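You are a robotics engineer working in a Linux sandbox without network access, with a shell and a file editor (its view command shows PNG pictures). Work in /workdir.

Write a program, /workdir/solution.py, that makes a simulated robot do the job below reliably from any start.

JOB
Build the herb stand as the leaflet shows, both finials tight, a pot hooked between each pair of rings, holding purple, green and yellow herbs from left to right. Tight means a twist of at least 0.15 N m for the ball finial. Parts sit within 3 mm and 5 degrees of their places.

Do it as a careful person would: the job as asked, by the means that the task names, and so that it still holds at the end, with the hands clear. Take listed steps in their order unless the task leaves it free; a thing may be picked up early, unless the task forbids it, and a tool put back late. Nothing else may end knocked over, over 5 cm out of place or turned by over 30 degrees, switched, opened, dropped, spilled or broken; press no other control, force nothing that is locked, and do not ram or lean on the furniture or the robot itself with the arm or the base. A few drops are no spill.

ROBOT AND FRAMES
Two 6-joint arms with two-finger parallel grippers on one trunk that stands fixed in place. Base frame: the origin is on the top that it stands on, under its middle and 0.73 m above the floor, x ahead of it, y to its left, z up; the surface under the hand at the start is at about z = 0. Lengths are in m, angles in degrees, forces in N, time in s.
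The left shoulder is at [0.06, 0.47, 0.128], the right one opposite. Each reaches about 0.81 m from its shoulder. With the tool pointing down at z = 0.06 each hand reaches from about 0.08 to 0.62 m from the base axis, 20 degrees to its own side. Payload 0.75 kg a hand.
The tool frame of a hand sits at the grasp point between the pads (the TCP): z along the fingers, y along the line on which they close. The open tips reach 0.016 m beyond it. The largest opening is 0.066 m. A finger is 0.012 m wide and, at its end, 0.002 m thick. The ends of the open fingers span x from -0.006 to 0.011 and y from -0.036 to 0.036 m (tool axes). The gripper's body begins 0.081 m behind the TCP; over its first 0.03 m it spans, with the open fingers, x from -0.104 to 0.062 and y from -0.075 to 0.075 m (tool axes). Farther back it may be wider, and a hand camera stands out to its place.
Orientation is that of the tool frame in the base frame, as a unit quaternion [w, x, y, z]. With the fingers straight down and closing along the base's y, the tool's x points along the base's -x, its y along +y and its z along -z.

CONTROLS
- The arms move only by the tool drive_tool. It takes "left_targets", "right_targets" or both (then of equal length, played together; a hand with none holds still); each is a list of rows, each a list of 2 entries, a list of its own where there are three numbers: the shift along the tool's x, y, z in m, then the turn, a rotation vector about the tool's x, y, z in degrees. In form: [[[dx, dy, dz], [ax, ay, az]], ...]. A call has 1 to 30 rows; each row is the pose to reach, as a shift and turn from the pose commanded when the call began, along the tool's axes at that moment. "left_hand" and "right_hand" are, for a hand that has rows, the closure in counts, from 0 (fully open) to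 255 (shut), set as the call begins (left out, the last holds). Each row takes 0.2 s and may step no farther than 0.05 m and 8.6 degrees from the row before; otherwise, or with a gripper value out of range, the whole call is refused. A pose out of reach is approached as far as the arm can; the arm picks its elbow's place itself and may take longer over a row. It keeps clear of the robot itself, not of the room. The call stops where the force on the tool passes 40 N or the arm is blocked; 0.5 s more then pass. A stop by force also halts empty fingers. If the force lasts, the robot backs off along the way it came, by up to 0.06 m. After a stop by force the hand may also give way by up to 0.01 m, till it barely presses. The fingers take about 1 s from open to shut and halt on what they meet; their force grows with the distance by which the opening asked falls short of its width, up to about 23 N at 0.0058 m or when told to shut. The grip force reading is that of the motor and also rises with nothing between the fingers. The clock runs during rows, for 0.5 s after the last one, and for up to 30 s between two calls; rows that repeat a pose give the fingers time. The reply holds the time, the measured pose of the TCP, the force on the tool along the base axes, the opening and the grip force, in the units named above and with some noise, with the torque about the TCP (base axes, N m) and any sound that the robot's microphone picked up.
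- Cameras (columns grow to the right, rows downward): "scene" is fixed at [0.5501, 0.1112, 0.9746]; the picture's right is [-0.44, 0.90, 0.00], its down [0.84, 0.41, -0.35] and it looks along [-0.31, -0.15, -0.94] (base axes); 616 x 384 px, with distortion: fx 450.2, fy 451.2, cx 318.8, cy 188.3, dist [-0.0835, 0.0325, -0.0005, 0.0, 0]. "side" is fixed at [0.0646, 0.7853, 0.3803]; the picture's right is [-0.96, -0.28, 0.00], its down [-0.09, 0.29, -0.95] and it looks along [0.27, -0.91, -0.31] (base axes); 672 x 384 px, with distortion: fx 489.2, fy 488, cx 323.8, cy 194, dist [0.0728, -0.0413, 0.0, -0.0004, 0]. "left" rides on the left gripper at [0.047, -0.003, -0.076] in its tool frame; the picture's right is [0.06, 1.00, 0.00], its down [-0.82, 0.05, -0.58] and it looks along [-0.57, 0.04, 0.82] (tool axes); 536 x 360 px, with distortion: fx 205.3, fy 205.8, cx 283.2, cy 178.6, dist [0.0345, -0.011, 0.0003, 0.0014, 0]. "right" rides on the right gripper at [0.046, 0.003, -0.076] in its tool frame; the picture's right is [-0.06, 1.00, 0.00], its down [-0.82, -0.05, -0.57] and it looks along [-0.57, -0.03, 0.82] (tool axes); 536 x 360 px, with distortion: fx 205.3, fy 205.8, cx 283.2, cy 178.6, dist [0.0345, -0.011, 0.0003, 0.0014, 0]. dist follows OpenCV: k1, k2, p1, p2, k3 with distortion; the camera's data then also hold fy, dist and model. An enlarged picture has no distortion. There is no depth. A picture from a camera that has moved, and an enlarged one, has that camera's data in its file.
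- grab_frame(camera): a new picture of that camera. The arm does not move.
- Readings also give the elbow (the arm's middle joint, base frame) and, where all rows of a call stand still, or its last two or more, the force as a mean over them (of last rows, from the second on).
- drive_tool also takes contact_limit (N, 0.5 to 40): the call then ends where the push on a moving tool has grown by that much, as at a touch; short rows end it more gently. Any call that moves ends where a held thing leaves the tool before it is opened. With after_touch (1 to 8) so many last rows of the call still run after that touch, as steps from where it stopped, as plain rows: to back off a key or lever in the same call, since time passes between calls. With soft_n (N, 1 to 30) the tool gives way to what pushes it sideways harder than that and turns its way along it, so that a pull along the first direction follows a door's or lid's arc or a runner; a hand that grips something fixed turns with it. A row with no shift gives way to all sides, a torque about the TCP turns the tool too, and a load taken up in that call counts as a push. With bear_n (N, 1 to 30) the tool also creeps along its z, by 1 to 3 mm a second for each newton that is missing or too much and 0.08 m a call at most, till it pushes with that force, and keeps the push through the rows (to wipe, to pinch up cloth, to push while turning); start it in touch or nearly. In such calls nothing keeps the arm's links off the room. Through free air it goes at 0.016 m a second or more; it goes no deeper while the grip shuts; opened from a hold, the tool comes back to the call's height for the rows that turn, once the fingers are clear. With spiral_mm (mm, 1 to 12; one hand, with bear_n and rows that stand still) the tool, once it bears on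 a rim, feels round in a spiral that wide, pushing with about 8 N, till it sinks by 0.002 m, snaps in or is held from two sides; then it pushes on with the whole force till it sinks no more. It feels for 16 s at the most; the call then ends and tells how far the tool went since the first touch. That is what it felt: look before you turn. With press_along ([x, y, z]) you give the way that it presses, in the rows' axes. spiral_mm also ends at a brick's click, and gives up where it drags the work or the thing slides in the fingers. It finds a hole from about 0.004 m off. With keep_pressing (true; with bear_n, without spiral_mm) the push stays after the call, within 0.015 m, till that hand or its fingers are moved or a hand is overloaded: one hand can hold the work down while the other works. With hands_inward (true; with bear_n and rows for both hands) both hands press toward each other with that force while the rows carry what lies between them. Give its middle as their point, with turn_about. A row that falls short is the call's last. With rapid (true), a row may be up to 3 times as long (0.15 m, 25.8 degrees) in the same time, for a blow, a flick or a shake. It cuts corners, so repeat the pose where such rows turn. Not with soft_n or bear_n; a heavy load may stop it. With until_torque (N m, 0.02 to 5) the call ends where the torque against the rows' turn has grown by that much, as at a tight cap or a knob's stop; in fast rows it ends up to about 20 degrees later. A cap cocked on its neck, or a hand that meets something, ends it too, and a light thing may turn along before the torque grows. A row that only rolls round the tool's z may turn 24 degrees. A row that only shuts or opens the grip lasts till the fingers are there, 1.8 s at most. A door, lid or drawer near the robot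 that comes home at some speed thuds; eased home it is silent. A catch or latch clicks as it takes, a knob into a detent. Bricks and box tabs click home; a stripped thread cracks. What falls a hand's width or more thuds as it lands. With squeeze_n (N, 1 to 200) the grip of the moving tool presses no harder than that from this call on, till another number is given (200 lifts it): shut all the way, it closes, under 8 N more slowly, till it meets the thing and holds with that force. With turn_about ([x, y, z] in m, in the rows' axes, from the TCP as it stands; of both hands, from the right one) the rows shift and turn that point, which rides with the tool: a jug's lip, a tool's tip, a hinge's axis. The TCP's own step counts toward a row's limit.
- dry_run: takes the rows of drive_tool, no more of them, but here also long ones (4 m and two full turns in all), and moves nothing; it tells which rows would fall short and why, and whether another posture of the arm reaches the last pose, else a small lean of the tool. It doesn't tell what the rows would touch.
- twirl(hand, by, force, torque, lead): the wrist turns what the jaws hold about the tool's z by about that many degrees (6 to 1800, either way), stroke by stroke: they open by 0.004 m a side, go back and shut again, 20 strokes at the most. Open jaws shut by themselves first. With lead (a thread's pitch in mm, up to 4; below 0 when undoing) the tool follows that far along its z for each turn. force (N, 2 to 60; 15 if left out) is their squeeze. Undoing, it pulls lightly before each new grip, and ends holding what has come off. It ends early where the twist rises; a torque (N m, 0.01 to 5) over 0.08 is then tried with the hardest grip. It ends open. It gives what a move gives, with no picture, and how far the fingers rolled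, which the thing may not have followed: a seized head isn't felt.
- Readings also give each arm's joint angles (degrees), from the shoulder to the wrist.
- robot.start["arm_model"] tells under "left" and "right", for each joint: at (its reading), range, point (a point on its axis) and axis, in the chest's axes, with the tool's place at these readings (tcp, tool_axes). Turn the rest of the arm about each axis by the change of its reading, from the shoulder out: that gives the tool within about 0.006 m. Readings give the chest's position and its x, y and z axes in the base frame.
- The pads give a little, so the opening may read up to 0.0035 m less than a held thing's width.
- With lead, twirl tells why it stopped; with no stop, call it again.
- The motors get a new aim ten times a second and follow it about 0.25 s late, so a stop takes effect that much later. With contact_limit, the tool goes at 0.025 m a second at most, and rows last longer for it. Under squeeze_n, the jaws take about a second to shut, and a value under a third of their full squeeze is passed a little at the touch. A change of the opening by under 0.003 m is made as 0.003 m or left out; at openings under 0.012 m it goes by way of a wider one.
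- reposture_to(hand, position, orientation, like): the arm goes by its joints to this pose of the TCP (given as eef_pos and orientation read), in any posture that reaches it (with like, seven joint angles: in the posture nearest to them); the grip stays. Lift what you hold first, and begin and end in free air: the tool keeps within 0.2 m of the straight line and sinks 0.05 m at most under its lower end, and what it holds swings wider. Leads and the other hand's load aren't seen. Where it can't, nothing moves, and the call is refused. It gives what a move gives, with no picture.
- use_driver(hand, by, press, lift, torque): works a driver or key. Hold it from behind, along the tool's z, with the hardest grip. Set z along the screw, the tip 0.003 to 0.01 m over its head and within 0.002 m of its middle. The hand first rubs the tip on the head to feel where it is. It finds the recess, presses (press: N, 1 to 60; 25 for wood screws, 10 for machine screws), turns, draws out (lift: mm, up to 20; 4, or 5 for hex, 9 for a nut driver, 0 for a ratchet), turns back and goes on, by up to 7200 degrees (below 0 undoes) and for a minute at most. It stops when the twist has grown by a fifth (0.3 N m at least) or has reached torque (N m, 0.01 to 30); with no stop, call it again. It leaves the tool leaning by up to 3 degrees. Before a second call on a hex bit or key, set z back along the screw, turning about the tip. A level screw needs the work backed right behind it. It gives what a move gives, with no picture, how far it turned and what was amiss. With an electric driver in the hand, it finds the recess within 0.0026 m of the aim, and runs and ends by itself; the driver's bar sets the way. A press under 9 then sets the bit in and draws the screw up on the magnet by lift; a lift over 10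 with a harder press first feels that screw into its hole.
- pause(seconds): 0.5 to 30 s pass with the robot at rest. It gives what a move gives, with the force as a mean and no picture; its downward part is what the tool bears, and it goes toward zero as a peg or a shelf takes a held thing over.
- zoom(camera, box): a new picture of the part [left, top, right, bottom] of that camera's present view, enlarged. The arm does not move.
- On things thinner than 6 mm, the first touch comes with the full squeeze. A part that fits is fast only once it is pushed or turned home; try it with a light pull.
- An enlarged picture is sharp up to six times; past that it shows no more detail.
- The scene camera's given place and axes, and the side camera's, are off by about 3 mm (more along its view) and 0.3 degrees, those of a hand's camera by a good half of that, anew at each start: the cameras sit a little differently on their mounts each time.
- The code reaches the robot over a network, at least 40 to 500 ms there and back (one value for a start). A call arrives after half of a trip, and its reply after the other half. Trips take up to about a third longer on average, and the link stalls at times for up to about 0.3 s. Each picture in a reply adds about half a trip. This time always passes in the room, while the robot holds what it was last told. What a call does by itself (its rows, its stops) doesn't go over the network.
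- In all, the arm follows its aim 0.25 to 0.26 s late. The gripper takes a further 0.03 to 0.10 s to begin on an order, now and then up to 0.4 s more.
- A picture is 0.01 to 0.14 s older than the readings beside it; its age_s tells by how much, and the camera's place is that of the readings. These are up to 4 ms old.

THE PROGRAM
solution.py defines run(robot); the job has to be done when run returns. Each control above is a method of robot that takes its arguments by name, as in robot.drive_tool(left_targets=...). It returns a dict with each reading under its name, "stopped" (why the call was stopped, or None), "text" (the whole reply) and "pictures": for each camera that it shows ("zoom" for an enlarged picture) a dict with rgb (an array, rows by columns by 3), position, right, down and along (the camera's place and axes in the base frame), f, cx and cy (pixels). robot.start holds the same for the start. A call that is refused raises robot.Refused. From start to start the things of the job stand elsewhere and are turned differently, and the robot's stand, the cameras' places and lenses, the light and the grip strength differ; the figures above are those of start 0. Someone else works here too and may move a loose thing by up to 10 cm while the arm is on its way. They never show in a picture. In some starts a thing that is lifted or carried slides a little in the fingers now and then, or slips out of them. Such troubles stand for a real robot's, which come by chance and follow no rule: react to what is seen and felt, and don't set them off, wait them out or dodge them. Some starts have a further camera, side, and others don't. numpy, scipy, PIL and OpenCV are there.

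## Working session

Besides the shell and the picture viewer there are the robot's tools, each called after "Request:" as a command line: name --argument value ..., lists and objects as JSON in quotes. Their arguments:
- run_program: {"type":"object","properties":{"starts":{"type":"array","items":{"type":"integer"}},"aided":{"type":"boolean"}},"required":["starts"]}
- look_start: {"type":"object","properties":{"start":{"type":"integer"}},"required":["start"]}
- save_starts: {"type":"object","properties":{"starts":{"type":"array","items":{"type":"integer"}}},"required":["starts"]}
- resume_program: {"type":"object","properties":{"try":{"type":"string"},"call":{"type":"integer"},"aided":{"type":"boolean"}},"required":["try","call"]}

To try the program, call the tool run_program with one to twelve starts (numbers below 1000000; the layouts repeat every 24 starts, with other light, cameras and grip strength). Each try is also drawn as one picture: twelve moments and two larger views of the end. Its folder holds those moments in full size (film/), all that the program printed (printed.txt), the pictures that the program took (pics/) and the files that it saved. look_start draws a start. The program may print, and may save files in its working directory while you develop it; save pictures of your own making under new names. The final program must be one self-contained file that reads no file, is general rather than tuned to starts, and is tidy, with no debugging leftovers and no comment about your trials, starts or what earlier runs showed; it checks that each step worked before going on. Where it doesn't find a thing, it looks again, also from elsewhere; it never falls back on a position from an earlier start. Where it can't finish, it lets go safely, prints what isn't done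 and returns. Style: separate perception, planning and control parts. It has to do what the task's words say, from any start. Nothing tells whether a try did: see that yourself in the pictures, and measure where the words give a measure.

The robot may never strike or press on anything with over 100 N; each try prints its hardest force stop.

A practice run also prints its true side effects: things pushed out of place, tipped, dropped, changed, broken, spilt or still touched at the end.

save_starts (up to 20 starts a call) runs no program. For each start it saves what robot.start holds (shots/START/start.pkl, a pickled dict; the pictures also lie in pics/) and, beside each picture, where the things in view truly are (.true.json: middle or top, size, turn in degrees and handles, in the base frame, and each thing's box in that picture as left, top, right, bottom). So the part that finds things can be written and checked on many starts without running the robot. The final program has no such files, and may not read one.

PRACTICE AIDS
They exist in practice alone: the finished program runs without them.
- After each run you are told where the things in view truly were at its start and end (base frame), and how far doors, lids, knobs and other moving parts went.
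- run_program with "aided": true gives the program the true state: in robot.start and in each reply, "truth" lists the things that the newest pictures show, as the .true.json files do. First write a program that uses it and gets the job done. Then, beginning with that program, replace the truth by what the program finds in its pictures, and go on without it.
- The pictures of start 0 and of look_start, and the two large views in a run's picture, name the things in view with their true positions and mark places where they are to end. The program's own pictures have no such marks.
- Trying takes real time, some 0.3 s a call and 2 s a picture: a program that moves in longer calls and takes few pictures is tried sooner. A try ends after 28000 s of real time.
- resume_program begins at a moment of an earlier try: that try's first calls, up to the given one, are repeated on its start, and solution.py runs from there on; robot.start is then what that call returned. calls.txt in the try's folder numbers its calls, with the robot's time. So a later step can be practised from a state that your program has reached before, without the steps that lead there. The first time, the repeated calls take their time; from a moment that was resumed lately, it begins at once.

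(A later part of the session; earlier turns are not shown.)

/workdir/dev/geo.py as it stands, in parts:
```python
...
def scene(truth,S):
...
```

Request:
run_program --starts '[192,193,194,195,196,197,198,199,200,201,202,203]'

```text
start 192: the program ran to its end; ended at 2616 s after 1928 calls; force stops 0; side effects: none; picture: runs/038_start192/film.png
truly, at the start (base frame, m): name plate middle [0.425, 0.017, 0.026], turned -90.0 degrees; square post middle [0.39, -0.208, 0.086], turned -90.0 degrees; square rail middle [0.214, 0.017, 0.026], turned -90.0 degrees; hanging pot middle [0.37, 0.321, 0.049], turned -69.0 degrees; round rail middle [0.156, 0.017, 0.024], turned -90.0 degrees; purple lavender bunch middle [0.142, -0.242, 0.06], turned 77.0 degrees; yellow camomile bunch middle [0.403, -0.287, 0.06], turned -136.0 degrees; hanging pot middle [0.261, 0.337, 0.049], turned -90.0 degrees; green basil bunch middle [0.229, -0.338, 0.06], turned -76.0 degrees; square post middle [0.39, 0.242, 0.086], turned -90.0 degrees; hanging pot middle [0.216, 0.242, 0.049], turned -90.0 degrees; ball finial middle [0.316, 0.256, 0.021], turned 81.0 degrees; ball finial middle [0.31, -0.208, 0.027], turned -90.0 degrees; herb stand foot middle [0.31, 0.017, 0.032], turned -90.0 degrees; white work board middle [0.29, 0.017, 0.017], turned -90.0 degrees; leaflet middle [0.59, -0.018, 0.133], turned -90.0 degrees
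truly, at the end (base frame, m): name plate middle [0.27, 0.018, 0.046], turned -90.0 degrees; square post middle [0.334, -0.128, 0.106], turned -3.0 degrees; square rail middle [0.335, 0.017, 0.105], turned -90.0 degrees; hanging pot middle [0.307, 0.017, 0.133], turned -90.0 degrees; round rail middle [0.333, 0.017, 0.166], turned -90.0 degrees; purple lavender bunch middle [0.298, 0.104, 0.147], turned 136.0 degrees; yellow camomile bunch middle [0.296, -0.07, 0.147], turned -167.0 degrees; hanging pot middle [0.307, -0.069, 0.133], turned -90.0 degrees; green basil bunch middle [0.296, 0.017, 0.147], turned 179.0 degrees; square post middle [0.335, 0.162, 0.106], turned 177.0 degrees; hanging pot middle [0.307, 0.105, 0.133], turned -90.0 degrees; ball finial middle [0.334, 0.162, 0.192], turned 152.0 degrees; ball finial middle [0.333, -0.128, 0.192], turned -97.0 degrees
The herb stand is built.

start 193: the program ran to its end; ended at 1375 s after 1037 calls; force stops 0; side effects: none; picture: runs/038_start193/film.png
truly, at the start (base frame, m): name plate middle [0.375, -0.033, 0.026], turned -90.0 degrees; square post middle [0.34, -0.258, 0.086], turned -90.0 degrees; square rail middle [0.154, -0.06, 0.026], turned 88.0 degrees; hanging pot middle [0.316, 0.281, 0.049], turned 31.0 degrees; round rail middle [0.106, -0.033, 0.024], turned -90.0 degrees; purple lavender bunch middle [0.194, -0.376, 0.06], turned -176.0 degrees; yellow camomile bunch middle [0.334, -0.382, 0.06], turned 61.0 degrees; hanging pot middle [0.211, 0.287, 0.049], turned -90.0 degrees; green basil bunch middle [0.097, -0.297, 0.06], turned -82.0 degrees; square post middle [0.34, 0.192, 0.086], turned -90.0 degrees; hanging pot middle [0.166, 0.192, 0.049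], turned -90.0 degrees; ball finial middle [0.26, 0.192, 0.027], turned -90.0 degrees; ball finial middle [0.26, -0.258, 0.027], turned -90.0 degrees; leaflet middle [0.521, 0.057, 0.133], turned -89.0 degrees; herb stand foot middle [0.26, -0.033, 0.032], turned -90.0 degrees; white work board middle [0.24, -0.033, 0.017], turned -90.0 degrees
truly, at the end (base frame, m): name plate middle [0.22, -0.032, 0.046], turned -90.0 degrees; square post middle [0.285, -0.177, 0.106], turned -3.0 degrees; square rail middle [0.285, -0.032, 0.105], turned 90.0 degrees; hanging pot middle [0.258, -0.033, 0.133], turned -90.0 degrees; round rail middle [0.285, -0.033, 0.166], turned -90.0 degrees; purple lavender bunch middle [0.249, 0.056, 0.148], turned -41.0 degrees; yellow camomile bunch middle [0.246, -0.117, 0.147], turned 47.0 degrees; hanging pot middle [0.258, -0.119, 0.133], turned -90.0 degrees; green basil bunch middle [0.249, -0.033, 0.148], turned -39.0 degrees; square post middle [0.285, 0.112, 0.106], turned 177.0 degrees; hanging pot middle [0.258, 0.056, 0.133], turned -90.0 degrees; ball finial middle [0.285, 0.112, 0.192], turned -141.0 degrees; ball finial middle [0.284, -0.177, 0.192], turned -100.0 degrees
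pot: the left arm can't bring the pot there as it is held
The herb stand is built.

start 194: the program ran to its end; ended at 1619 s after 1113 calls; force stops 0; side effects: none; picture: runs/038_start194/film.png
truly, at the start (base frame, m): name plate middle [0.475, -0.033, 0.026], turned -90.0 degrees; square post middle [0.44, -0.258, 0.086], turned -90.0 degrees; square rail middle [0.264, -0.033, 0.026], turned -90.0 degrees; hanging pot middle [0.432, 0.298, 0.049], turned -104.0 degrees; round rail middle [0.206, -0.033, 0.024], turned -90.0 degrees; purple lavender bunch middle [0.452, -0.339, 0.06], turned 145.0 degrees; yellow camomile bunch middle [0.26, -0.272, 0.06], turned 80.0 degrees; hanging pot middle [0.319, 0.29, 0.049], turned -132.0 degrees; green basil bunch middle [0.227, -0.385, 0.06], turned -140.0 degrees; square post middle [0.44, 0.192, 0.086], turned -90.0 degrees; hanging pot middle [0.266, 0.192, 0.049], turned -90.0 degrees; ball finial middle [0.38, 0.203, 0.021], turned 5.0 degrees; ball finial middle [0.36, -0.258, 0.027], turned -90.0 degrees; herb stand foot middle [0.36, -0.033, 0.032], turned -90.0 degrees; white work board middle [0.34, -0.033, 0.017], turned -90.0 degrees; leaflet middle [0.631, 0.008, 0.133], turned -92.0 degrees
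truly, at the end (base frame, m): name plate middle [0.32, -0.032, 0.046], turned -90.0 degrees; square post middle [0.384, -0.178, 0.106], turned -93.0 degrees; square rail middle [0.385, -0.033, 0.105], turned -90.0 degrees; hanging pot middle [0.357, -0.122, 0.133], turned -90.0 degrees; round rail middle [0.383, -0.033, 0.166], turned 90.0 degrees; purple lavender bunch middle [0.348, 0.054, 0.147], turned 130.0 degrees; yellow camomile bunch middle [0.345, -0.121, 0.147], turned 20.0 degrees; hanging pot middle [0.357, -0.032, 0.133], turned -90.0 degrees; green basil bunch middle [0.348, -0.032, 0.147], turned 175.0 degrees; square post middle [0.385, 0.112, 0.106], turned 178.0 degrees; hanging pot middle [0.358, 0.054, 0.133], turned -90.0 degrees; ball finial middle [0.384, 0.112, 0.192], turned -132.0 degrees; ball finial middle [0.383, -0.178, 0.192], turned -95.0 degrees
pot: the left arm can't reach that far
The herb stand is built.

start 195: the program ran to its end; ended at 1516 s after 989 calls; force stops 0; side effects: none; picture: runs/038_start195/film.png
truly, at the start (base frame, m): name plate middle [0.425, -0.033, 0.026], turned -90.0 degrees; square post middle [0.39, -0.258, 0.086], turned -90.0 degrees; square rail middle [0.214, -0.033, 0.026], turned -90.0 degrees; hanging pot middle [0.376, 0.287, 0.049], turned -90.0 degrees; round rail middle [0.156, -0.033, 0.024], turned -90.0 degrees; purple lavender bunch middle [0.145, -0.354, 0.06], turned -89.0 degrees; yellow camomile bunch middle [0.43, -0.357, 0.06], turned -52.0 degrees; hanging pot middle [0.261, 0.287, 0.049], turned -90.0 degrees; green basil bunch middle [0.137, -0.281, 0.06], turned 159.0 degrees; square post middle [0.39, 0.192, 0.086], turned -90.0 degrees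; hanging pot middle [0.216, 0.192, 0.049], turned -90.0 degrees; ball finial middle [0.31, 0.192, 0.027], turned -90.0 degrees; ball finial middle [0.298, -0.275, 0.021], turned -80.0 degrees; herb stand foot middle [0.31, -0.033, 0.032], turned -90.0 degrees; white work board middle [0.29, -0.033, 0.017], turned -90.0 degrees; leaflet middle [0.576, -0.045, 0.133], turned -93.0 degrees
truly, at the end (base frame, m): name plate middle [0.27, -0.032, 0.046], turned -90.0 degrees; square post middle [0.334, -0.178, 0.106], turned -3.0 degrees; square rail middle [0.335, -0.032, 0.105], turned -90.0 degrees; hanging pot middle [0.307, -0.119, 0.133], turned -90.0 degrees; round rail middle [0.334, -0.032, 0.166], turned -90.0 degrees; purple lavender bunch middle [0.296, 0.056, 0.147], turned 31.0 degrees; yellow camomile bunch middle [0.297, -0.12, 0.147], turned -68.0 degrees; hanging pot middle [0.307, -0.033, 0.133], turned -90.0 degrees; green basil bunch middle [0.298, -0.034, 0.147], turned 84.0 degrees; square post middle [0.335, 0.112, 0.106], turned 177.0 degrees; hanging pot middle [0.308, 0.056, 0.133], turned -90.0 degrees; ball finial middle [0.334, 0.112, 0.192], turned -126.0 degrees; ball finial middle [0.334, -0.178, 0.192], turned 159.0 degrees
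The herb stand is built.

start 196: the program ran to its end; ended at 1331 s after 1022 calls; force stops 0; side effects: none; picture: runs/038_start196/film.png
truly, at the start (base frame, m): name plate middle [0.425, 0.017, 0.026], turned -90.0 degrees; square post middle [0.39, -0.208, 0.086], turned -90.0 degrees; square rail middle [0.214, 0.017, 0.026], turned -90.0 degrees; hanging pot middle [0.376, 0.337, 0.049], turned -90.0 degrees; round rail middle [0.156, 0.017, 0.024], turned -90.0 degrees; purple lavender bunch middle [0.237, -0.28, 0.06], turned 2.0 degrees; yellow camomile bunch middle [0.397, -0.303, 0.06], turned -90.0 degrees; hanging pot middle [0.248, 0.348, 0.049], turned -147.0 degrees; green basil bunch middle [0.329, -0.337, 0.06], turned 9.0 degrees; square post middle [0.39, 0.242, 0.086], turned -90.0 degrees; hanging pot middle [0.216, 0.242, 0.049], turned -90.0 degrees; ball finial middle [0.31, 0.242, 0.027], turned -90.0 degrees; ball finial middle [0.302, -0.207, 0.022], turned 151.0 degrees; herb stand foot middle [0.31, 0.017, 0.032], turned -90.0 degrees; white work board middle [0.29, 0.017, 0.017], turned -90.0 degrees; leaflet middle [0.572, -0.028, 0.133], turned -93.0 degrees
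truly, at the end (base frame, m): name plate middle [0.269, 0.016, 0.046], turned -90.0 degrees; square post middle [0.333, -0.129, 0.106], turned -2.0 degrees; square rail middle [0.334, 0.017, 0.105], turned -90.0 degrees; hanging pot middle [0.307, 0.016, 0.133], turned -90.0 degrees; round rail middle [0.333, 0.017, 0.166], turned -90.0 degrees; purple lavender bunch middle [0.298, 0.107, 0.148], turned 47.0 degrees; yellow camomile bunch middle [0.297, -0.072, 0.147], turned -121.0 degrees; hanging pot middle [0.307, -0.071, 0.133], turned -90.0 degrees; green basil bunch middle [0.297, 0.015, 0.147], turned 8.0 degrees; square post middle [0.334, 0.162, 0.106], turned -93.0 degrees; hanging pot middle [0.307, 0.106, 0.133], turned -90.0 degrees; ball finial middle [0.333, 0.162, 0.192], turned 80.0 degrees; ball finial middle [0.332, -0.129, 0.192], turned 98.0 degrees
round rail: the round rail has left the left hand
finial: the finial is not where it was
The herb stand is built.

start 197: the program ran to its end; ended at 1784 s after 980 calls; force stops 0; side effects: none; picture: runs/038_start197/film.png
truly, at the start (base frame, m): name plate middle [0.425, 0.017, 0.026], turned -90.0 degrees; square post middle [0.39, -0.208, 0.086], turned -90.0 degrees; square rail middle [0.214, 0.017, 0.026], turned -90.0 degrees; hanging pot middle [0.376, 0.337, 0.049], turned -90.0 degrees; round rail middle [0.156, 0.017, 0.024], turned -90.0 degrees; purple lavender bunch middle [0.305, -0.322, 0.06], turned -172.0 degrees; yellow camomile bunch middle [0.421, -0.314, 0.06], turned -49.0 degrees; hanging pot middle [0.261, 0.337, 0.049], turned -90.0 degrees; green basil bunch middle [0.168, -0.338, 0.06], turned -108.0 degrees; square post middle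 [0.39, 0.242, 0.086], turned -90.0 degrees; hanging pot middle [0.216, 0.242, 0.049], turned -90.0 degrees; ball finial middle [0.31, 0.242, 0.027], turned -90.0 degrees; ball finial middle [0.31, -0.208, 0.027], turned -90.0 degrees; herb stand foot middle [0.31, 0.017, 0.032], turned -90.0 degrees; white work board middle [0.29, 0.017, 0.017], turned -90.0 degrees; leaflet middle [0.571, 0.032, 0.133], turned -88.0 degrees
truly, at the end (base frame, m): name plate middle [0.27, 0.017, 0.046], turned -90.0 degrees; square post middle [0.334, -0.128, 0.106], turned -3.0 degrees; square rail middle [0.335, 0.017, 0.105], turned -90.0 degrees; hanging pot middle [0.307, -0.069, 0.133], turned -90.0 degrees; round rail middle [0.334, 0.017, 0.166], turned -90.0 degrees; purple lavender bunch middle [0.297, 0.105, 0.148], turned 158.0 degrees; yellow camomile bunch middle [0.295, -0.071, 0.147], turned -80.0 degrees; hanging pot middle [0.308, 0.017, 0.133], turned -90.0 degrees; green basil bunch middle [0.297, 0.017, 0.148], turned 102.0 degrees; square post middle [0.335, 0.162, 0.106], turned 177.0 degrees; hanging pot middle [0.308, 0.103, 0.133], turned -90.0 degrees; ball finial middle [0.334, 0.162, 0.192], turned -127.0 degrees; ball finial middle [0.333, -0.128, 0.192], turned -83.0 degrees
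green herb: the right arm was stopped: out of reach
The herb stand is built.

start 198: the program ran to its end; ended at 1790 s after 1087 calls; force stops 0; side effects: none; picture: runs/038_start198/film.png
truly, at the start (base frame, m): name plate middle [0.375, -0.033, 0.026], turned -90.0 degrees; square post middle [0.34, -0.258, 0.086], turned -90.0 degrees; square rail middle [0.164, -0.033, 0.026], turned -90.0 degrees; hanging pot middle [0.326, 0.287, 0.049], turned -90.0 degrees; round rail middle [0.106, -0.033, 0.024], turned -90.0 degrees; purple lavender bunch middle [0.493, -0.341, 0.022], turned 82.0 degrees; yellow camomile bunch middle [0.22, -0.488, 0.022], turned -179.0 degrees; hanging pot middle [0.211, 0.287, 0.049], turned -90.0 degrees; green basil bunch middle [0.203, -0.268, 0.06], turned 120.0 degrees; square post middle [0.34, 0.192, 0.086], turned -90.0 degrees; hanging pot middle [0.166, 0.192, 0.049], turned -90.0 degrees; ball finial middle [0.26, 0.192, 0.027], turned -90.0 degrees; ball finial middle [0.26, -0.258, 0.027], turned -90.0 degrees; leaflet middle [0.524, 0.02, 0.133], turned -93.0 degrees; herb stand foot middle [0.26, -0.033, 0.032], turned -90.0 degrees; white work board middle [0.24, -0.033, 0.017], turned -90.0 degrees
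truly, at the end (base frame, m): name plate middle [0.22, -0.033, 0.046], turned -90.0 degrees; square post middle [0.283, -0.178, 0.106], turned -2.0 degrees; square rail middle [0.284, -0.033, 0.105], turned -90.0 degrees; hanging pot middle [0.256, -0.119, 0.133], turned -90.0 degrees; round rail middle [0.283, -0.033, 0.166], turned -90.0 degrees; purple lavender bunch middle [0.248, 0.055, 0.147], turned 82.0 degrees; yellow camomile bunch middle [0.247, -0.12, 0.147], turned -51.0 degrees; hanging pot middle [0.257, -0.032, 0.133], turned -90.0 degrees; green basil bunch middle [0.245, -0.033, 0.147], turned 29.0 degrees; square post middle [0.284, 0.112, 0.106], turned -93.0 degrees; hanging pot middle [0.257, 0.056, 0.133], turned -90.0 degrees; ball finial middle [0.283, 0.112, 0.192], turned -145.0 degrees; ball finial middle [0.282, -0.179, 0.192], turned 82.0 degrees
yellow herb: the yellow herb lies otherwise in the right hand than planned
yellow herb: the yellow herb is not where it was
The herb stand is built.

start 199: the program ran to its end; ended at 1551 s after 944 calls; force stops 0; side effects: none; picture: runs/038_start199/film.png
truly, at the start (base frame, m): name plate middle [0.425, 0.017, 0.026], turned -90.0 degrees; square post middle [0.39, -0.208, 0.086], turned -90.0 degrees; square rail middle [0.214, 0.017, 0.026], turned -90.0 degrees; hanging pot middle [0.374, 0.318, 0.049], turned 25.0 degrees; round rail middle [0.156, 0.017, 0.024], turned -90.0 degrees; purple lavender bunch middle [0.438, -0.283, 0.06], turned 9.0 degrees; yellow camomile bunch middle [0.206, -0.287, 0.06], turned -158.0 degrees; hanging pot middle [0.261, 0.337, 0.049], turned -90.0 degrees; green basil bunch middle [0.035, -0.272, 0.022],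 turned -85.0 degrees; square post middle [0.39, 0.242, 0.086], turned -90.0 degrees; hanging pot middle [0.216, 0.242, 0.049], turned -90.0 degrees; ball finial middle [0.31, 0.242, 0.027], turned -90.0 degrees; ball finial middle [0.31, -0.208, 0.027], turned -90.0 degrees; herb stand foot middle [0.31, 0.017, 0.032], turned -90.0 degrees; white work board middle [0.29, 0.017, 0.017], turned -90.0 degrees; leaflet middle [0.563, -0.018, 0.133], turned -91.0 degrees
truly, at the end (base frame, m): name plate middle [0.27, 0.018, 0.046], turned -90.0 degrees; square post middle [0.334, -0.128, 0.106], turned -2.0 degrees; square rail middle [0.334, 0.017, 0.105], turned -90.0 degrees; hanging pot middle [0.307, 0.017, 0.133], turned -90.0 degrees; round rail middle [0.333, 0.017, 0.166], turned -90.0 degrees; purple lavender bunch middle [0.296, 0.103, 0.147], turned -22.0 degrees; yellow camomile bunch middle [0.296, -0.073, 0.147], turned 97.0 degrees; hanging pot middle [0.307, -0.072, 0.133], turned -90.0 degrees; green basil bunch middle [0.297, 0.018, 0.147], turned 159.0 degrees; square post middle [0.334, 0.162, 0.106], turned 178.0 degrees; hanging pot middle [0.308, 0.105, 0.133], turned -90.0 degrees; ball finial middle [0.333, 0.162, 0.192], turned -129.0 degrees; ball finial middle [0.333, -0.128, 0.192], turned -97.0 degrees
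The herb stand is built.

start 200: the program ran to its end; ended at 1371 s after 989 calls; force stops 0; side effects: none; picture: runs/038_start200/film.png
truly, at the start (base frame, m): name plate middle [0.475, 0.017, 0.026], turned -90.0 degrees; square post middle [0.44, -0.208, 0.086], turned -90.0 degrees; square rail middle [0.264, 0.017, 0.026], turned -90.0 degrees; hanging pot middle [0.426, 0.337, 0.049], turned -90.0 degrees; round rail middle [0.206, 0.017, 0.024], turned -90.0 degrees; purple lavender bunch middle [0.474, -0.287, 0.06], turned 179.0 degrees; yellow camomile bunch middle [0.462, -0.425, 0.022], turned -175.0 degrees; hanging pot middle [0.298, 0.326, 0.049], turned 88.0 degrees; green basil bunch middle [0.28, -0.314, 0.06], turned -170.0 degrees; square post middle [0.44, 0.242, 0.086], turned -90.0 degrees; hanging pot middle [0.266, 0.242, 0.049], turned -90.0 degrees; ball finial middle [0.36, 0.242, 0.027], turned -90.0 degrees; ball finial middle [0.36, -0.208, 0.027], turned -90.0 degrees; herb stand foot middle [0.36, 0.017, 0.032], turned -90.0 degrees; white work board middle [0.34, 0.017, 0.017], turned -90.0 degrees; leaflet middle [0.623, -0.066, 0.133], turned -93.0 degrees
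truly, at the end (base frame, m): name plate middle [0.319, 0.016, 0.046], turned -90.0 degrees; square post middle [0.384, -0.129, 0.106], turned -1.0 degrees; square rail middle [0.384, 0.017, 0.105], turned -90.0 degrees; hanging pot middle [0.357, -0.069, 0.133], turned -90.0 degrees; round rail middle [0.383, 0.017, 0.166], turned -90.0 degrees; purple lavender bunch middle [0.347, 0.106, 0.147], turned 149.0 degrees; yellow camomile bunch middle [0.345, -0.068, 0.147], turned -76.0 degrees; hanging pot middle [0.357, 0.017, 0.133], turned -90.0 degrees; green basil bunch middle [0.347, 0.017, 0.147], turned 130.0 degrees; square post middle [0.384, 0.162, 0.106], turned -92.0 degrees; hanging pot middle [0.357, 0.105, 0.133], turned -90.0 degrees; ball finial middle [0.383, 0.162, 0.192], turned -127.0 degrees; ball finial middle [0.383, -0.129, 0.192], turned -94.0 degrees
The herb stand is built.

start 201: the program ran to its end; ended at 1413 s after 991 calls; force stops 0; side effects: none; picture: runs/038_start201/film.png
truly, at the start (base frame, m): name plate middle [0.375, 0.017, 0.026], turned -90.0 degrees; square post middle [0.34, -0.208, 0.086], turned -90.0 degrees; square rail middle [0.164, 0.017, 0.026], turned -90.0 degrees; hanging pot middle [0.304, 0.337, 0.049], turned -172.0 degrees; round rail middle [0.106, 0.017, 0.024], turned -90.0 degrees; purple lavender bunch middle [0.122, -0.34, 0.06], turned 59.0 degrees; yellow camomile bunch middle [0.268, -0.341, 0.06], turned -126.0 degrees; hanging pot middle [0.211, 0.337, 0.049], turned -90.0 degrees; green basil bunch middle [0.109, -0.245, 0.06], turned 45.0 degrees; square post middle [0.34, 0.242, 0.086], turned -90.0 degrees; hanging pot middle [0.166, 0.242, 0.049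], turned -90.0 degrees; ball finial middle [0.26, 0.242, 0.027], turned -90.0 degrees; ball finial middle [0.253, -0.22, 0.021], turned 12.0 degrees; leaflet middle [0.512, 0.029, 0.133], turned -89.0 degrees; herb stand foot middle [0.26, 0.017, 0.032], turned -90.0 degrees; white work board middle [0.24, 0.017, 0.017], turned -90.0 degrees
truly, at the end (base frame, m): name plate middle [0.22, 0.017, 0.046], turned -90.0 degrees; square post middle [0.284, -0.128, 0.106], turned -3.0 degrees; square rail middle [0.285, 0.017, 0.105], turned -90.0 degrees; hanging pot middle [0.257, -0.07, 0.133], turned -90.0 degrees; round rail middle [0.284, 0.018, 0.166], turned -90.0 degrees; purple lavender bunch middle [0.247, 0.104, 0.147], turned -150.0 degrees; yellow camomile bunch middle [0.247, -0.071, 0.147], turned -156.0 degrees; hanging pot middle [0.257, 0.018, 0.133], turned -90.0 degrees; green basil bunch middle [0.247, 0.019, 0.147], turned -149.0 degrees; square post middle [0.285, 0.162, 0.106], turned 177.0 degrees; hanging pot middle [0.257, 0.104, 0.133], turned -90.0 degrees; ball finial middle [0.284, 0.162, 0.192], turned -127.0 degrees; ball finial middle [0.283, -0.128, 0.192], turned 163.0 degrees
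The herb stand is built.

start 202: the program ran to its end; ended at 1406 s after 969 calls; force stops 0; side effects: none; picture: runs/038_start202/film.png
truly, at the start (base frame, m): name plate middle [0.425, 0.017, 0.026], turned -90.0 degrees; square post middle [0.39, -0.208, 0.086], turned -90.0 degrees; square rail middle [0.214, 0.017, 0.026], turned -90.0 degrees; hanging pot middle [0.376, 0.337, 0.049], turned -90.0 degrees; round rail middle [0.156, 0.017, 0.024], turned -90.0 degrees; purple lavender bunch middle [0.184, -0.231, 0.06], turned -101.0 degrees; yellow camomile bunch middle [0.166, -0.315, 0.06], turned 138.0 degrees; hanging pot middle [0.277, 0.348, 0.049], turned -178.0 degrees; green basil bunch middle [0.44, -0.294, 0.06], turned -128.0 degrees; square post middle [0.39, 0.242, 0.086], turned -90.0 degrees; hanging pot middle [0.216, 0.242, 0.049], turned -90.0 degrees; ball finial middle [0.31, 0.242, 0.027], turned -90.0 degrees; ball finial middle [0.31, -0.208, 0.027], turned -90.0 degrees; herb stand foot middle [0.31, 0.017, 0.032], turned -90.0 degrees; white work board middle [0.29, 0.017, 0.017], turned -90.0 degrees; leaflet middle [0.565, -0.031, 0.133], turned -90.0 degrees
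truly, at the end (base frame, m): name plate middle [0.27, 0.017, 0.046], turned -90.0 degrees; square post middle [0.333, -0.129, 0.106], turned -2.0 degrees; square rail middle [0.334, 0.017, 0.105], turned -90.0 degrees; hanging pot middle [0.307, 0.017, 0.133], turned -90.0 degrees; round rail middle [0.333, 0.017, 0.166], turned -90.0 degrees; purple lavender bunch middle [0.298, 0.106, 0.147], turned 2.0 degrees; yellow camomile bunch middle [0.297, -0.068, 0.147], turned -73.0 degrees; hanging pot middle [0.307, -0.069, 0.133], turned -90.0 degrees; green basil bunch middle [0.295, 0.016, 0.147], turned -131.0 degrees; square post middle [0.334, 0.162, 0.106], turned 177.0 degrees; hanging pot middle [0.307, 0.107, 0.133], turned -90.0 degrees; ball finial middle [0.333, 0.162, 0.192], turned -126.0 degrees; ball finial middle [0.332, -0.129, 0.192], turned -94.0 degrees
The herb stand is built.

start 203: the program ran to its end; ended at 1362 s after 1051 calls; force stops 0; side effects: none; picture: runs/038_start203/film.png
truly, at the start (base frame, m): name plate middle [0.375, 0.017, 0.026], turned -90.0 degrees; square post middle [0.34, -0.208, 0.086], turned -90.0 degrees; square rail middle [0.164, 0.017, 0.026], turned -90.0 degrees; hanging pot middle [0.326, 0.337, 0.049], turned -90.0 degrees; round rail middle [0.106, 0.017, 0.024], turned -90.0 degrees; purple lavender bunch middle [0.254, -0.43, 0.022], turned -159.0 degrees; yellow camomile bunch middle [0.282, -0.284, 0.06], turned 50.0 degrees; hanging pot middle [0.211, 0.337, 0.049], turned -90.0 degrees; green basil bunch middle [0.116, -0.26, 0.06], turned 71.0 degrees; square post middle [0.34, 0.242, 0.086], turned -90.0 degrees; hanging pot middle [0.166, 0.242, 0.049],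 turned -90.0 degrees; ball finial middle [0.273, 0.25, 0.022], turned 113.0 degrees; ball finial middle [0.26, -0.208, 0.027], turned -90.0 degrees; herb stand foot middle [0.26, 0.017, 0.032], turned -90.0 degrees; leaflet middle [0.538, 0.074, 0.133], turned -90.0 degrees; white work board middle [0.24, 0.017, 0.017], turned -90.0 degrees
truly, at the end (base frame, m): name plate middle [0.22, 0.016, 0.046], turned -90.0 degrees; square post middle [0.284, -0.129, 0.106], turned -2.0 degrees; square rail middle [0.285, 0.017, 0.105], turned -90.0 degrees; hanging pot middle [0.257, -0.071, 0.133], turned -90.0 degrees; round rail middle [0.284, 0.017, 0.166], turned -90.0 degrees; purple lavender bunch middle [0.248, 0.106, 0.147], turned -8.0 degrees; yellow camomile bunch middle [0.247, -0.071, 0.147], turned 4.0 degrees; hanging pot middle [0.258, 0.017, 0.133], turned -90.0 degrees; green basil bunch middle [0.247, 0.017, 0.147], turned 130.0 degrees; square post middle [0.285, 0.162, 0.106], turned 177.0 degrees; hanging pot middle [0.258, 0.104, 0.133], turned -90.0 degrees; ball finial middle [0.284, -0.129, 0.192], turned -173.0 degrees; ball finial middle [0.284, 0.162, 0.192], turned -139.0 degrees
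finial: the finial is not where it was
The herb stand is built.
```

```bash
cd /workdir; ls runs/038_start192 runs/038_start192/film; head -c 1500 runs/038_start192/calls.txt; echo; grep -n "until_torque" runs/038_start192/calls.txt | cut -c1-60 | head -50; ls runs/038_start192/pics | wc -l
```

```text
runs/038_start192:
calls.txt
film
film.png
pics
printed.txt
solution.py

runs/038_start192/film:
00_0s.png
01_147s.png
02_342s.png
03_659s.png
04_1018s.png
05_1247s.png
06_1548s.png
07_1808s.png
08_2066s.png
09_2340s.png
10_2471s.png
11_2616s.png
1 3.3 s drive_tool
2 6.6 s drive_tool
3 6.7 s grab_frame
4 8.3 s grab_frame
5 11.8 s drive_tool
6 12.0 s grab_frame
7 12.2 s zoom
8 12.4 s zoom
9 16.4 s drive_tool
10 16.6 s grab_frame
11 16.9 s zoom
12 21.1 s drive_tool
13 24.6 s drive_tool
14 24.7 s grab_frame
15 25.0 s zoom
16 29.1 s drive_tool
17 29.3 s grab_frame
18 33.5 s drive_tool
19 33.7 s grab_frame
20 35.2 s zoom
21 41.4 s zoom
22 45.5 s zoom
23 48.6 s zoom
24 51.5 s zoom
25 55.6 s zoom
26 57.9 s zoom
27 61.7 s zoom
28 65.6 s zoom
29 68.2 s zoom
30 71.9 s zoom
31 74.9 s zoom
32 77.6 s zoom
33 78.6 s zoom
34 79.6 s zoom
35 80.3 s zoom
36 81.6 s zoom
37 81.9 s zoom
38 82.9 s zoom
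39 83.5 s zoom
40 84.0 s zoom
41 84.6 s grab_frame
42 85.1 s zoom
43 87.8 s zoom
44 90.6 s zoom
45 92.1 s zoom
46 92.8 s zoom
47 93.4 s zoom
48 94.0 s zoom
49 94.5 s zoom
50 95.2 s zoom
51 95.7 s zoom
52 96.2 s grab_frame
53 96.7 s zoom
54 98.0 s zoom
55 98.3 s zoom
56 99.4 s zoom
57 101.8 s drive_tool
58 102.0 s grab_frame
59 102.2 s grab_frame
60 105.1 s zoom
61 106.3 s zoom
62 108.4 s zoom
63 109.5 s zoom
64 112.2 s drive_tool
65 112.3 s grab_frame
66 112.6 s grab_frame
67 115.4 s zoom
68 116.7 s zoom
69 118.2 s zoom
70 120.4 s zoom
71 123.4 s drive_tool
72 123.5 s grab_frame
73 123.8 s grab_frame
74 127.0 s zoom
75 129.4 s zoom
76 131.5 s zoom
77 134.1 s zoom
78 137.0 s zoom
79 138.9 s zoom
80 143.2 s drive_tool
81 143.4 s grab_frame
82 143.7 s grab_frame
83 146.6 s zoom
84 150.0 s zoom
85 152.7 s zoom
86 155.2 s zoom
87 158.5 s zoom
88 
2596
```

View /workdir/runs/038_start192/film.png

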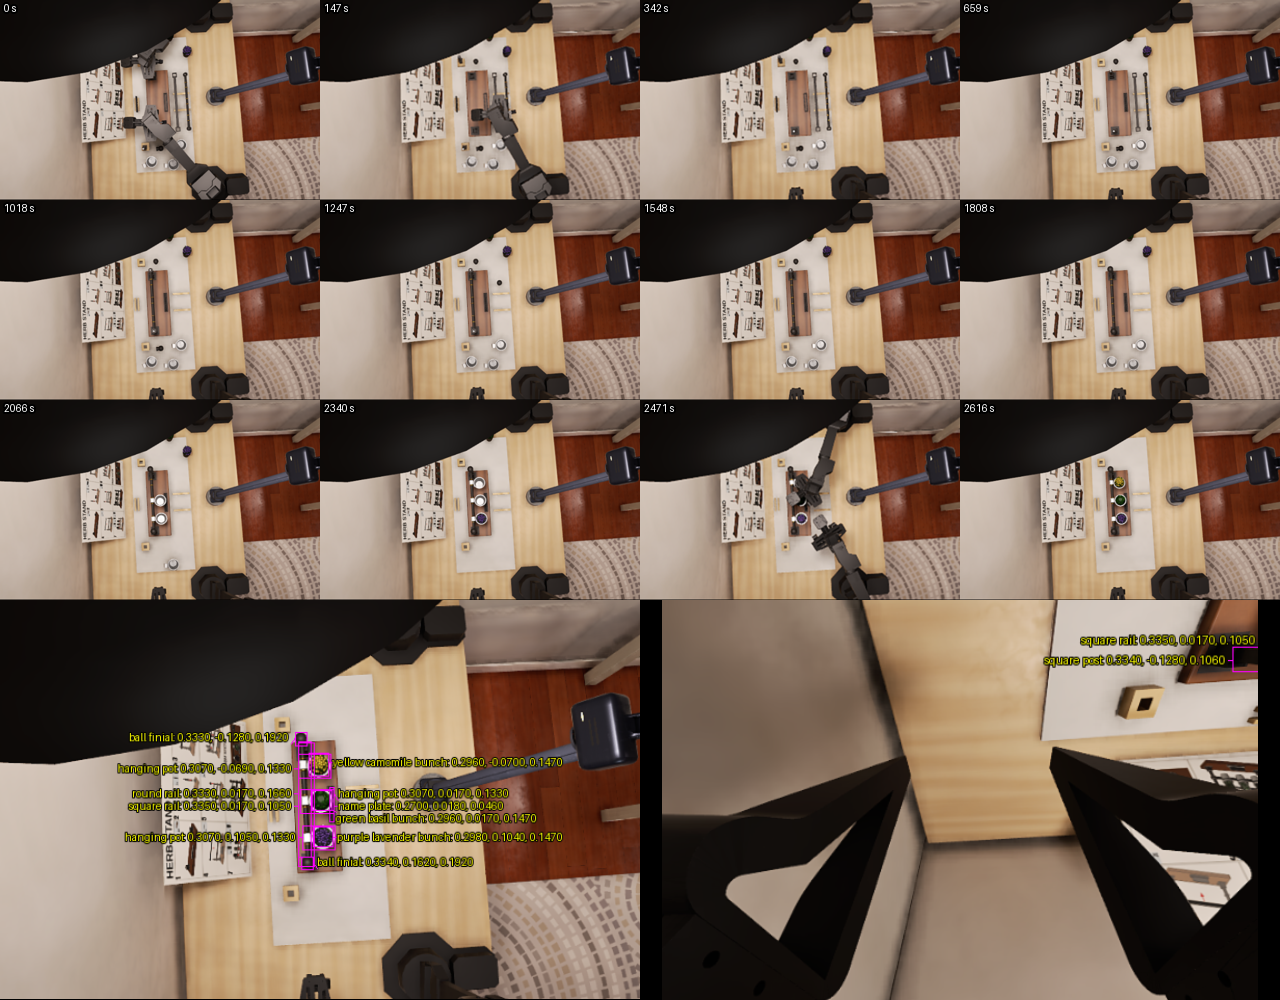

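```bash
cd /workdir && rm -f v/m.png && python3 - <<'E'
import cv2,numpy as np,glob
ims=[]
for s in range(192,204):
    im=cv2.imread(sorted(glob.glob(f'runs/038_start{s}/film/*.png'))[-1]); im=cv2.resize(im,(480,300)); cv2.putText(im,str(s),(5,22),0,.7,(0,255,255),2); ims.append(im)
cv2.imwrite('v/m.png',np.vstack([np.hstack(ims[i:i+3]) for i in range(0,12,3)]))
E
for s in 192 193; do awk '{print $4}' runs/038_start$s/calls.txt | sort | uniq -c | tr '\n' ' '; ls runs/038_start$s/pics | grep -c "scene.png"; done
```

```text
    634 drive_tool     395 grab_frame     899 zoom 35
    564 drive_tool     187 grab_frame     286 zoom 4
```

View /workdir/v/m.png

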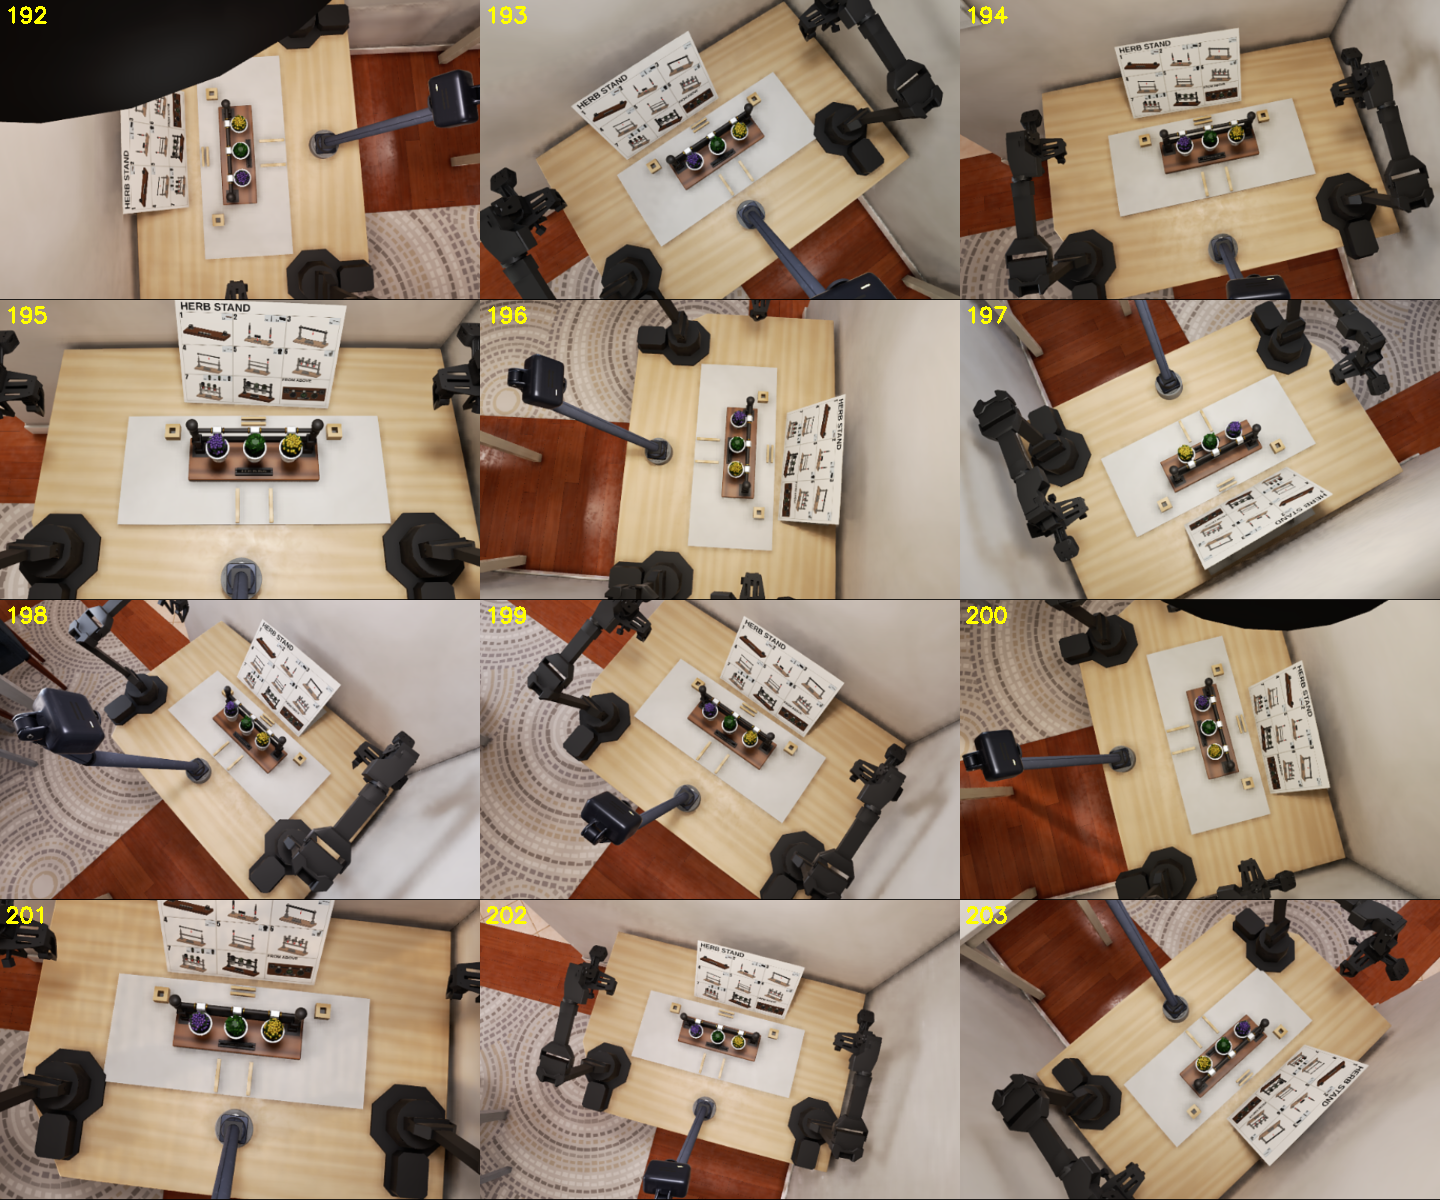

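Request:
save_starts --starts '[240,241,242,243,244,245,246,247,248,249,250,251,252,253,254,255,256,257,258,259]'

```text
shots/240: start.pkl, pics/000_scene.true.json, pics/000_right.true.json, pics/000_left.true.json, pics/000_side.true.json
shots/241: start.pkl, pics/000_scene.true.json, pics/000_right.true.json, pics/000_left.true.json, pics/000_side.true.json
shots/242: start.pkl, pics/000_scene.true.json, pics/000_right.true.json, pics/000_left.true.json, pics/000_side.true.json
shots/243: start.pkl, pics/000_scene.true.json, pics/000_right.true.json, pics/000_left.true.json, pics/000_side.true.json
shots/244: start.pkl, pics/000_scene.true.json, pics/000_right.true.json, pics/000_left.true.json, pics/000_side.true.json
shots/245: start.pkl, pics/000_scene.true.json, pics/000_right.true.json, pics/000_left.true.json, pics/000_side.true.json
shots/246: start.pkl, pics/000_scene.true.json, pics/000_right.true.json, pics/000_left.true.json, pics/000_side.true.json
shots/247: start.pkl, pics/000_scene.true.json, pics/000_right.true.json, pics/000_left.true.json, pics/000_side.true.json
shots/248: start.pkl, pics/000_scene.true.json, pics/000_right.true.json, pics/000_left.true.json, pics/000_side.true.json
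shots/249: start.pkl, pics/000_scene.true.json, pics/000_right.true.json, pics/000_left.true.json, pics/000_side.true.json
shots/250: start.pkl, pics/000_scene.true.json, pics/000_right.true.json, pics/000_left.true.json, pics/000_side.true.json
shots/251: start.pkl, pics/000_scene.true.json, pics/000_right.true.json, pics/000_left.true.json, pics/000_side.true.json
shots/252: start.pkl, pics/000_scene.true.json, pics/000_right.true.json, pics/000_left.true.json, pics/000_side.true.json
shots/253: start.pkl, pics/000_scene.true.json, pics/000_right.true.json, pics/000_left.true.json, pics/000_side.true.json
shots/254: start.pkl, pics/000_scene.true.json, pics/000_right.true.json, pics/000_left.true.json, pics/000_side.true.json
shots/255: start.pkl, pics/000_scene.true.json, pics/000_right.true.json, pics/000_left.true.json, pics/000_side.true.json
shots/256: start.pkl, pics/000_scene.true.json, pics/000_right.true.json, pics/000_left.true.json, pics/000_side.true.json
shots/257: start.pkl, pics/000_scene.true.json, pics/000_right.true.json, pics/000_left.true.json, pics/000_side.true.json
shots/258: start.pkl, pics/000_scene.true.json, pics/000_right.true.json, pics/000_left.true.json, pics/000_side.true.json
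shots/259: start.pkl, pics/000_scene.true.json, pics/000_right.true.json, pics/000_left.true.json, pics/000_side.true.json
```

Request:
save_starts --starts '[260,261,262,263,264,265,266,267,268,269,270,271,272,273,274,275,276,277,278,279]'

```text
shots/260: start.pkl, pics/000_scene.true.json, pics/000_right.true.json, pics/000_left.true.json, pics/000_side.true.json
shots/261: start.pkl, pics/000_scene.true.json, pics/000_right.true.json, pics/000_left.true.json, pics/000_side.true.json
shots/262: start.pkl, pics/000_scene.true.json, pics/000_right.true.json, pics/000_left.true.json, pics/000_side.true.json
shots/263: start.pkl, pics/000_scene.true.json, pics/000_right.true.json, pics/000_left.true.json, pics/000_side.true.json
shots/264: start.pkl, pics/000_scene.true.json, pics/000_right.true.json, pics/000_left.true.json, pics/000_side.true.json
shots/265: start.pkl, pics/000_scene.true.json, pics/000_right.true.json, pics/000_left.true.json, pics/000_side.true.json
shots/266: start.pkl, pics/000_scene.true.json, pics/000_right.true.json, pics/000_left.true.json, pics/000_side.true.json
shots/267: start.pkl, pics/000_scene.true.json, pics/000_right.true.json, pics/000_left.true.json, pics/000_side.true.json
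shots/268: start.pkl, pics/000_scene.true.json, pics/000_right.true.json, pics/000_left.true.json, pics/000_side.true.json
shots/269: start.pkl, pics/000_scene.true.json, pics/000_right.true.json, pics/000_left.true.json, pics/000_side.true.json
shots/270: start.pkl, pics/000_scene.true.json, pics/000_right.true.json, pics/000_left.true.json, pics/000_side.true.json
shots/271: start.pkl, pics/000_scene.true.json, pics/000_right.true.json, pics/000_left.true.json, pics/000_side.true.json
shots/272: start.pkl, pics/000_scene.true.json, pics/000_right.true.json, pics/000_left.true.json, pics/000_side.true.json
shots/273: start.pkl, pics/000_scene.true.json, pics/000_right.true.json, pics/000_left.true.json, pics/000_side.true.json
shots/274: start.pkl, pics/000_scene.true.json, pics/000_right.true.json, pics/000_left.true.json, pics/000_side.true.json
shots/275: start.pkl, pics/000_scene.true.json, pics/000_right.true.json, pics/000_left.true.json, pics/000_side.true.json
shots/276: start.pkl, pics/000_scene.true.json, pics/000_right.true.json, pics/000_left.true.json, pics/000_side.true.json
shots/277: start.pkl, pics/000_scene.true.json, pics/000_right.true.json, pics/000_left.true.json, pics/000_side.true.json
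shots/278: start.pkl, pics/000_scene.true.json, pics/000_right.true.json, pics/000_left.true.json, pics/000_side.true.json
shots/279: start.pkl, pics/000_scene.true.json, pics/000_right.true.json, pics/000_left.true.json, pics/000_side.true.json
```

Request:
save_starts --starts '[280,281,282,283,284,285,286,287,288,289,290,291,292,293,294,295,296,297,298,299]'

```text
shots/280: start.pkl, pics/000_scene.true.json, pics/000_right.true.json, pics/000_left.true.json, pics/000_side.true.json
shots/281: start.pkl, pics/000_scene.true.json, pics/000_right.true.json, pics/000_left.true.json, pics/000_side.true.json
shots/282: start.pkl, pics/000_scene.true.json, pics/000_right.true.json, pics/000_left.true.json, pics/000_side.true.json
shots/283: start.pkl, pics/000_scene.true.json, pics/000_right.true.json, pics/000_left.true.json, pics/000_side.true.json
shots/284: start.pkl, pics/000_scene.true.json, pics/000_right.true.json, pics/000_left.true.json, pics/000_side.true.json
shots/285: start.pkl, pics/000_scene.true.json, pics/000_right.true.json, pics/000_left.true.json, pics/000_side.true.json
shots/286: start.pkl, pics/000_scene.true.json, pics/000_right.true.json, pics/000_left.true.json, pics/000_side.true.json
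shots/287: start.pkl, pics/000_scene.true.json, pics/000_right.true.json, pics/000_left.true.json, pics/000_side.true.json
shots/288: start.pkl, pics/000_scene.true.json, pics/000_right.true.json, pics/000_left.true.json, pics/000_side.true.json
shots/289: start.pkl, pics/000_scene.true.json, pics/000_right.true.json, pics/000_left.true.json, pics/000_side.true.json
shots/290: start.pkl, pics/000_scene.true.json, pics/000_right.true.json, pics/000_left.true.json, pics/000_side.true.json
shots/291: start.pkl, pics/000_scene.true.json, pics/000_right.true.json, pics/000_left.true.json, pics/000_side.true.json
shots/292: start.pkl, pics/000_scene.true.json, pics/000_right.true.json, pics/000_left.true.json, pics/000_side.true.json
shots/293: start.pkl, pics/000_scene.true.json, pics/000_right.true.json, pics/000_left.true.json, pics/000_side.true.json
shots/294: start.pkl, pics/000_scene.true.json, pics/000_right.true.json, pics/000_left.true.json, pics/000_side.true.json
shots/295: start.pkl, pics/000_scene.true.json, pics/000_right.true.json, pics/000_left.true.json, pics/000_side.true.json
shots/296: start.pkl, pics/000_scene.true.json, pics/000_right.true.json, pics/000_left.true.json, pics/000_side.true.json
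shots/297: start.pkl, pics/000_scene.true.json, pics/000_right.true.json, pics/000_left.true.json, pics/000_side.true.json
shots/298: start.pkl, pics/000_scene.true.json, pics/000_right.true.json, pics/000_left.true.json, pics/000_side.true.json
shots/299: start.pkl, pics/000_scene.true.json, pics/000_right.true.json, pics/000_left.true.json, pics/000_side.true.json
```

```bash
cd /workdir && rm -f v/m.png && python3 - <<'E'
import cv2,numpy as np,glob,json
ims=[]
for s in range(240,300):
    im=cv2.imread(f'shots/{s}/pics/000_scene.png'); im=cv2.resize(im,(246,154),interpolation=cv2.INTER_AREA); cv2.putText(im,str(s),(3,14),0,.5,(0,255,255),2); ims.append(im)
cv2.imwrite('v/m.png',np.vstack([np.hstack(ims[i:i+6]) for i in range(0,60,6)]))
E
```

```text
(no output)
```

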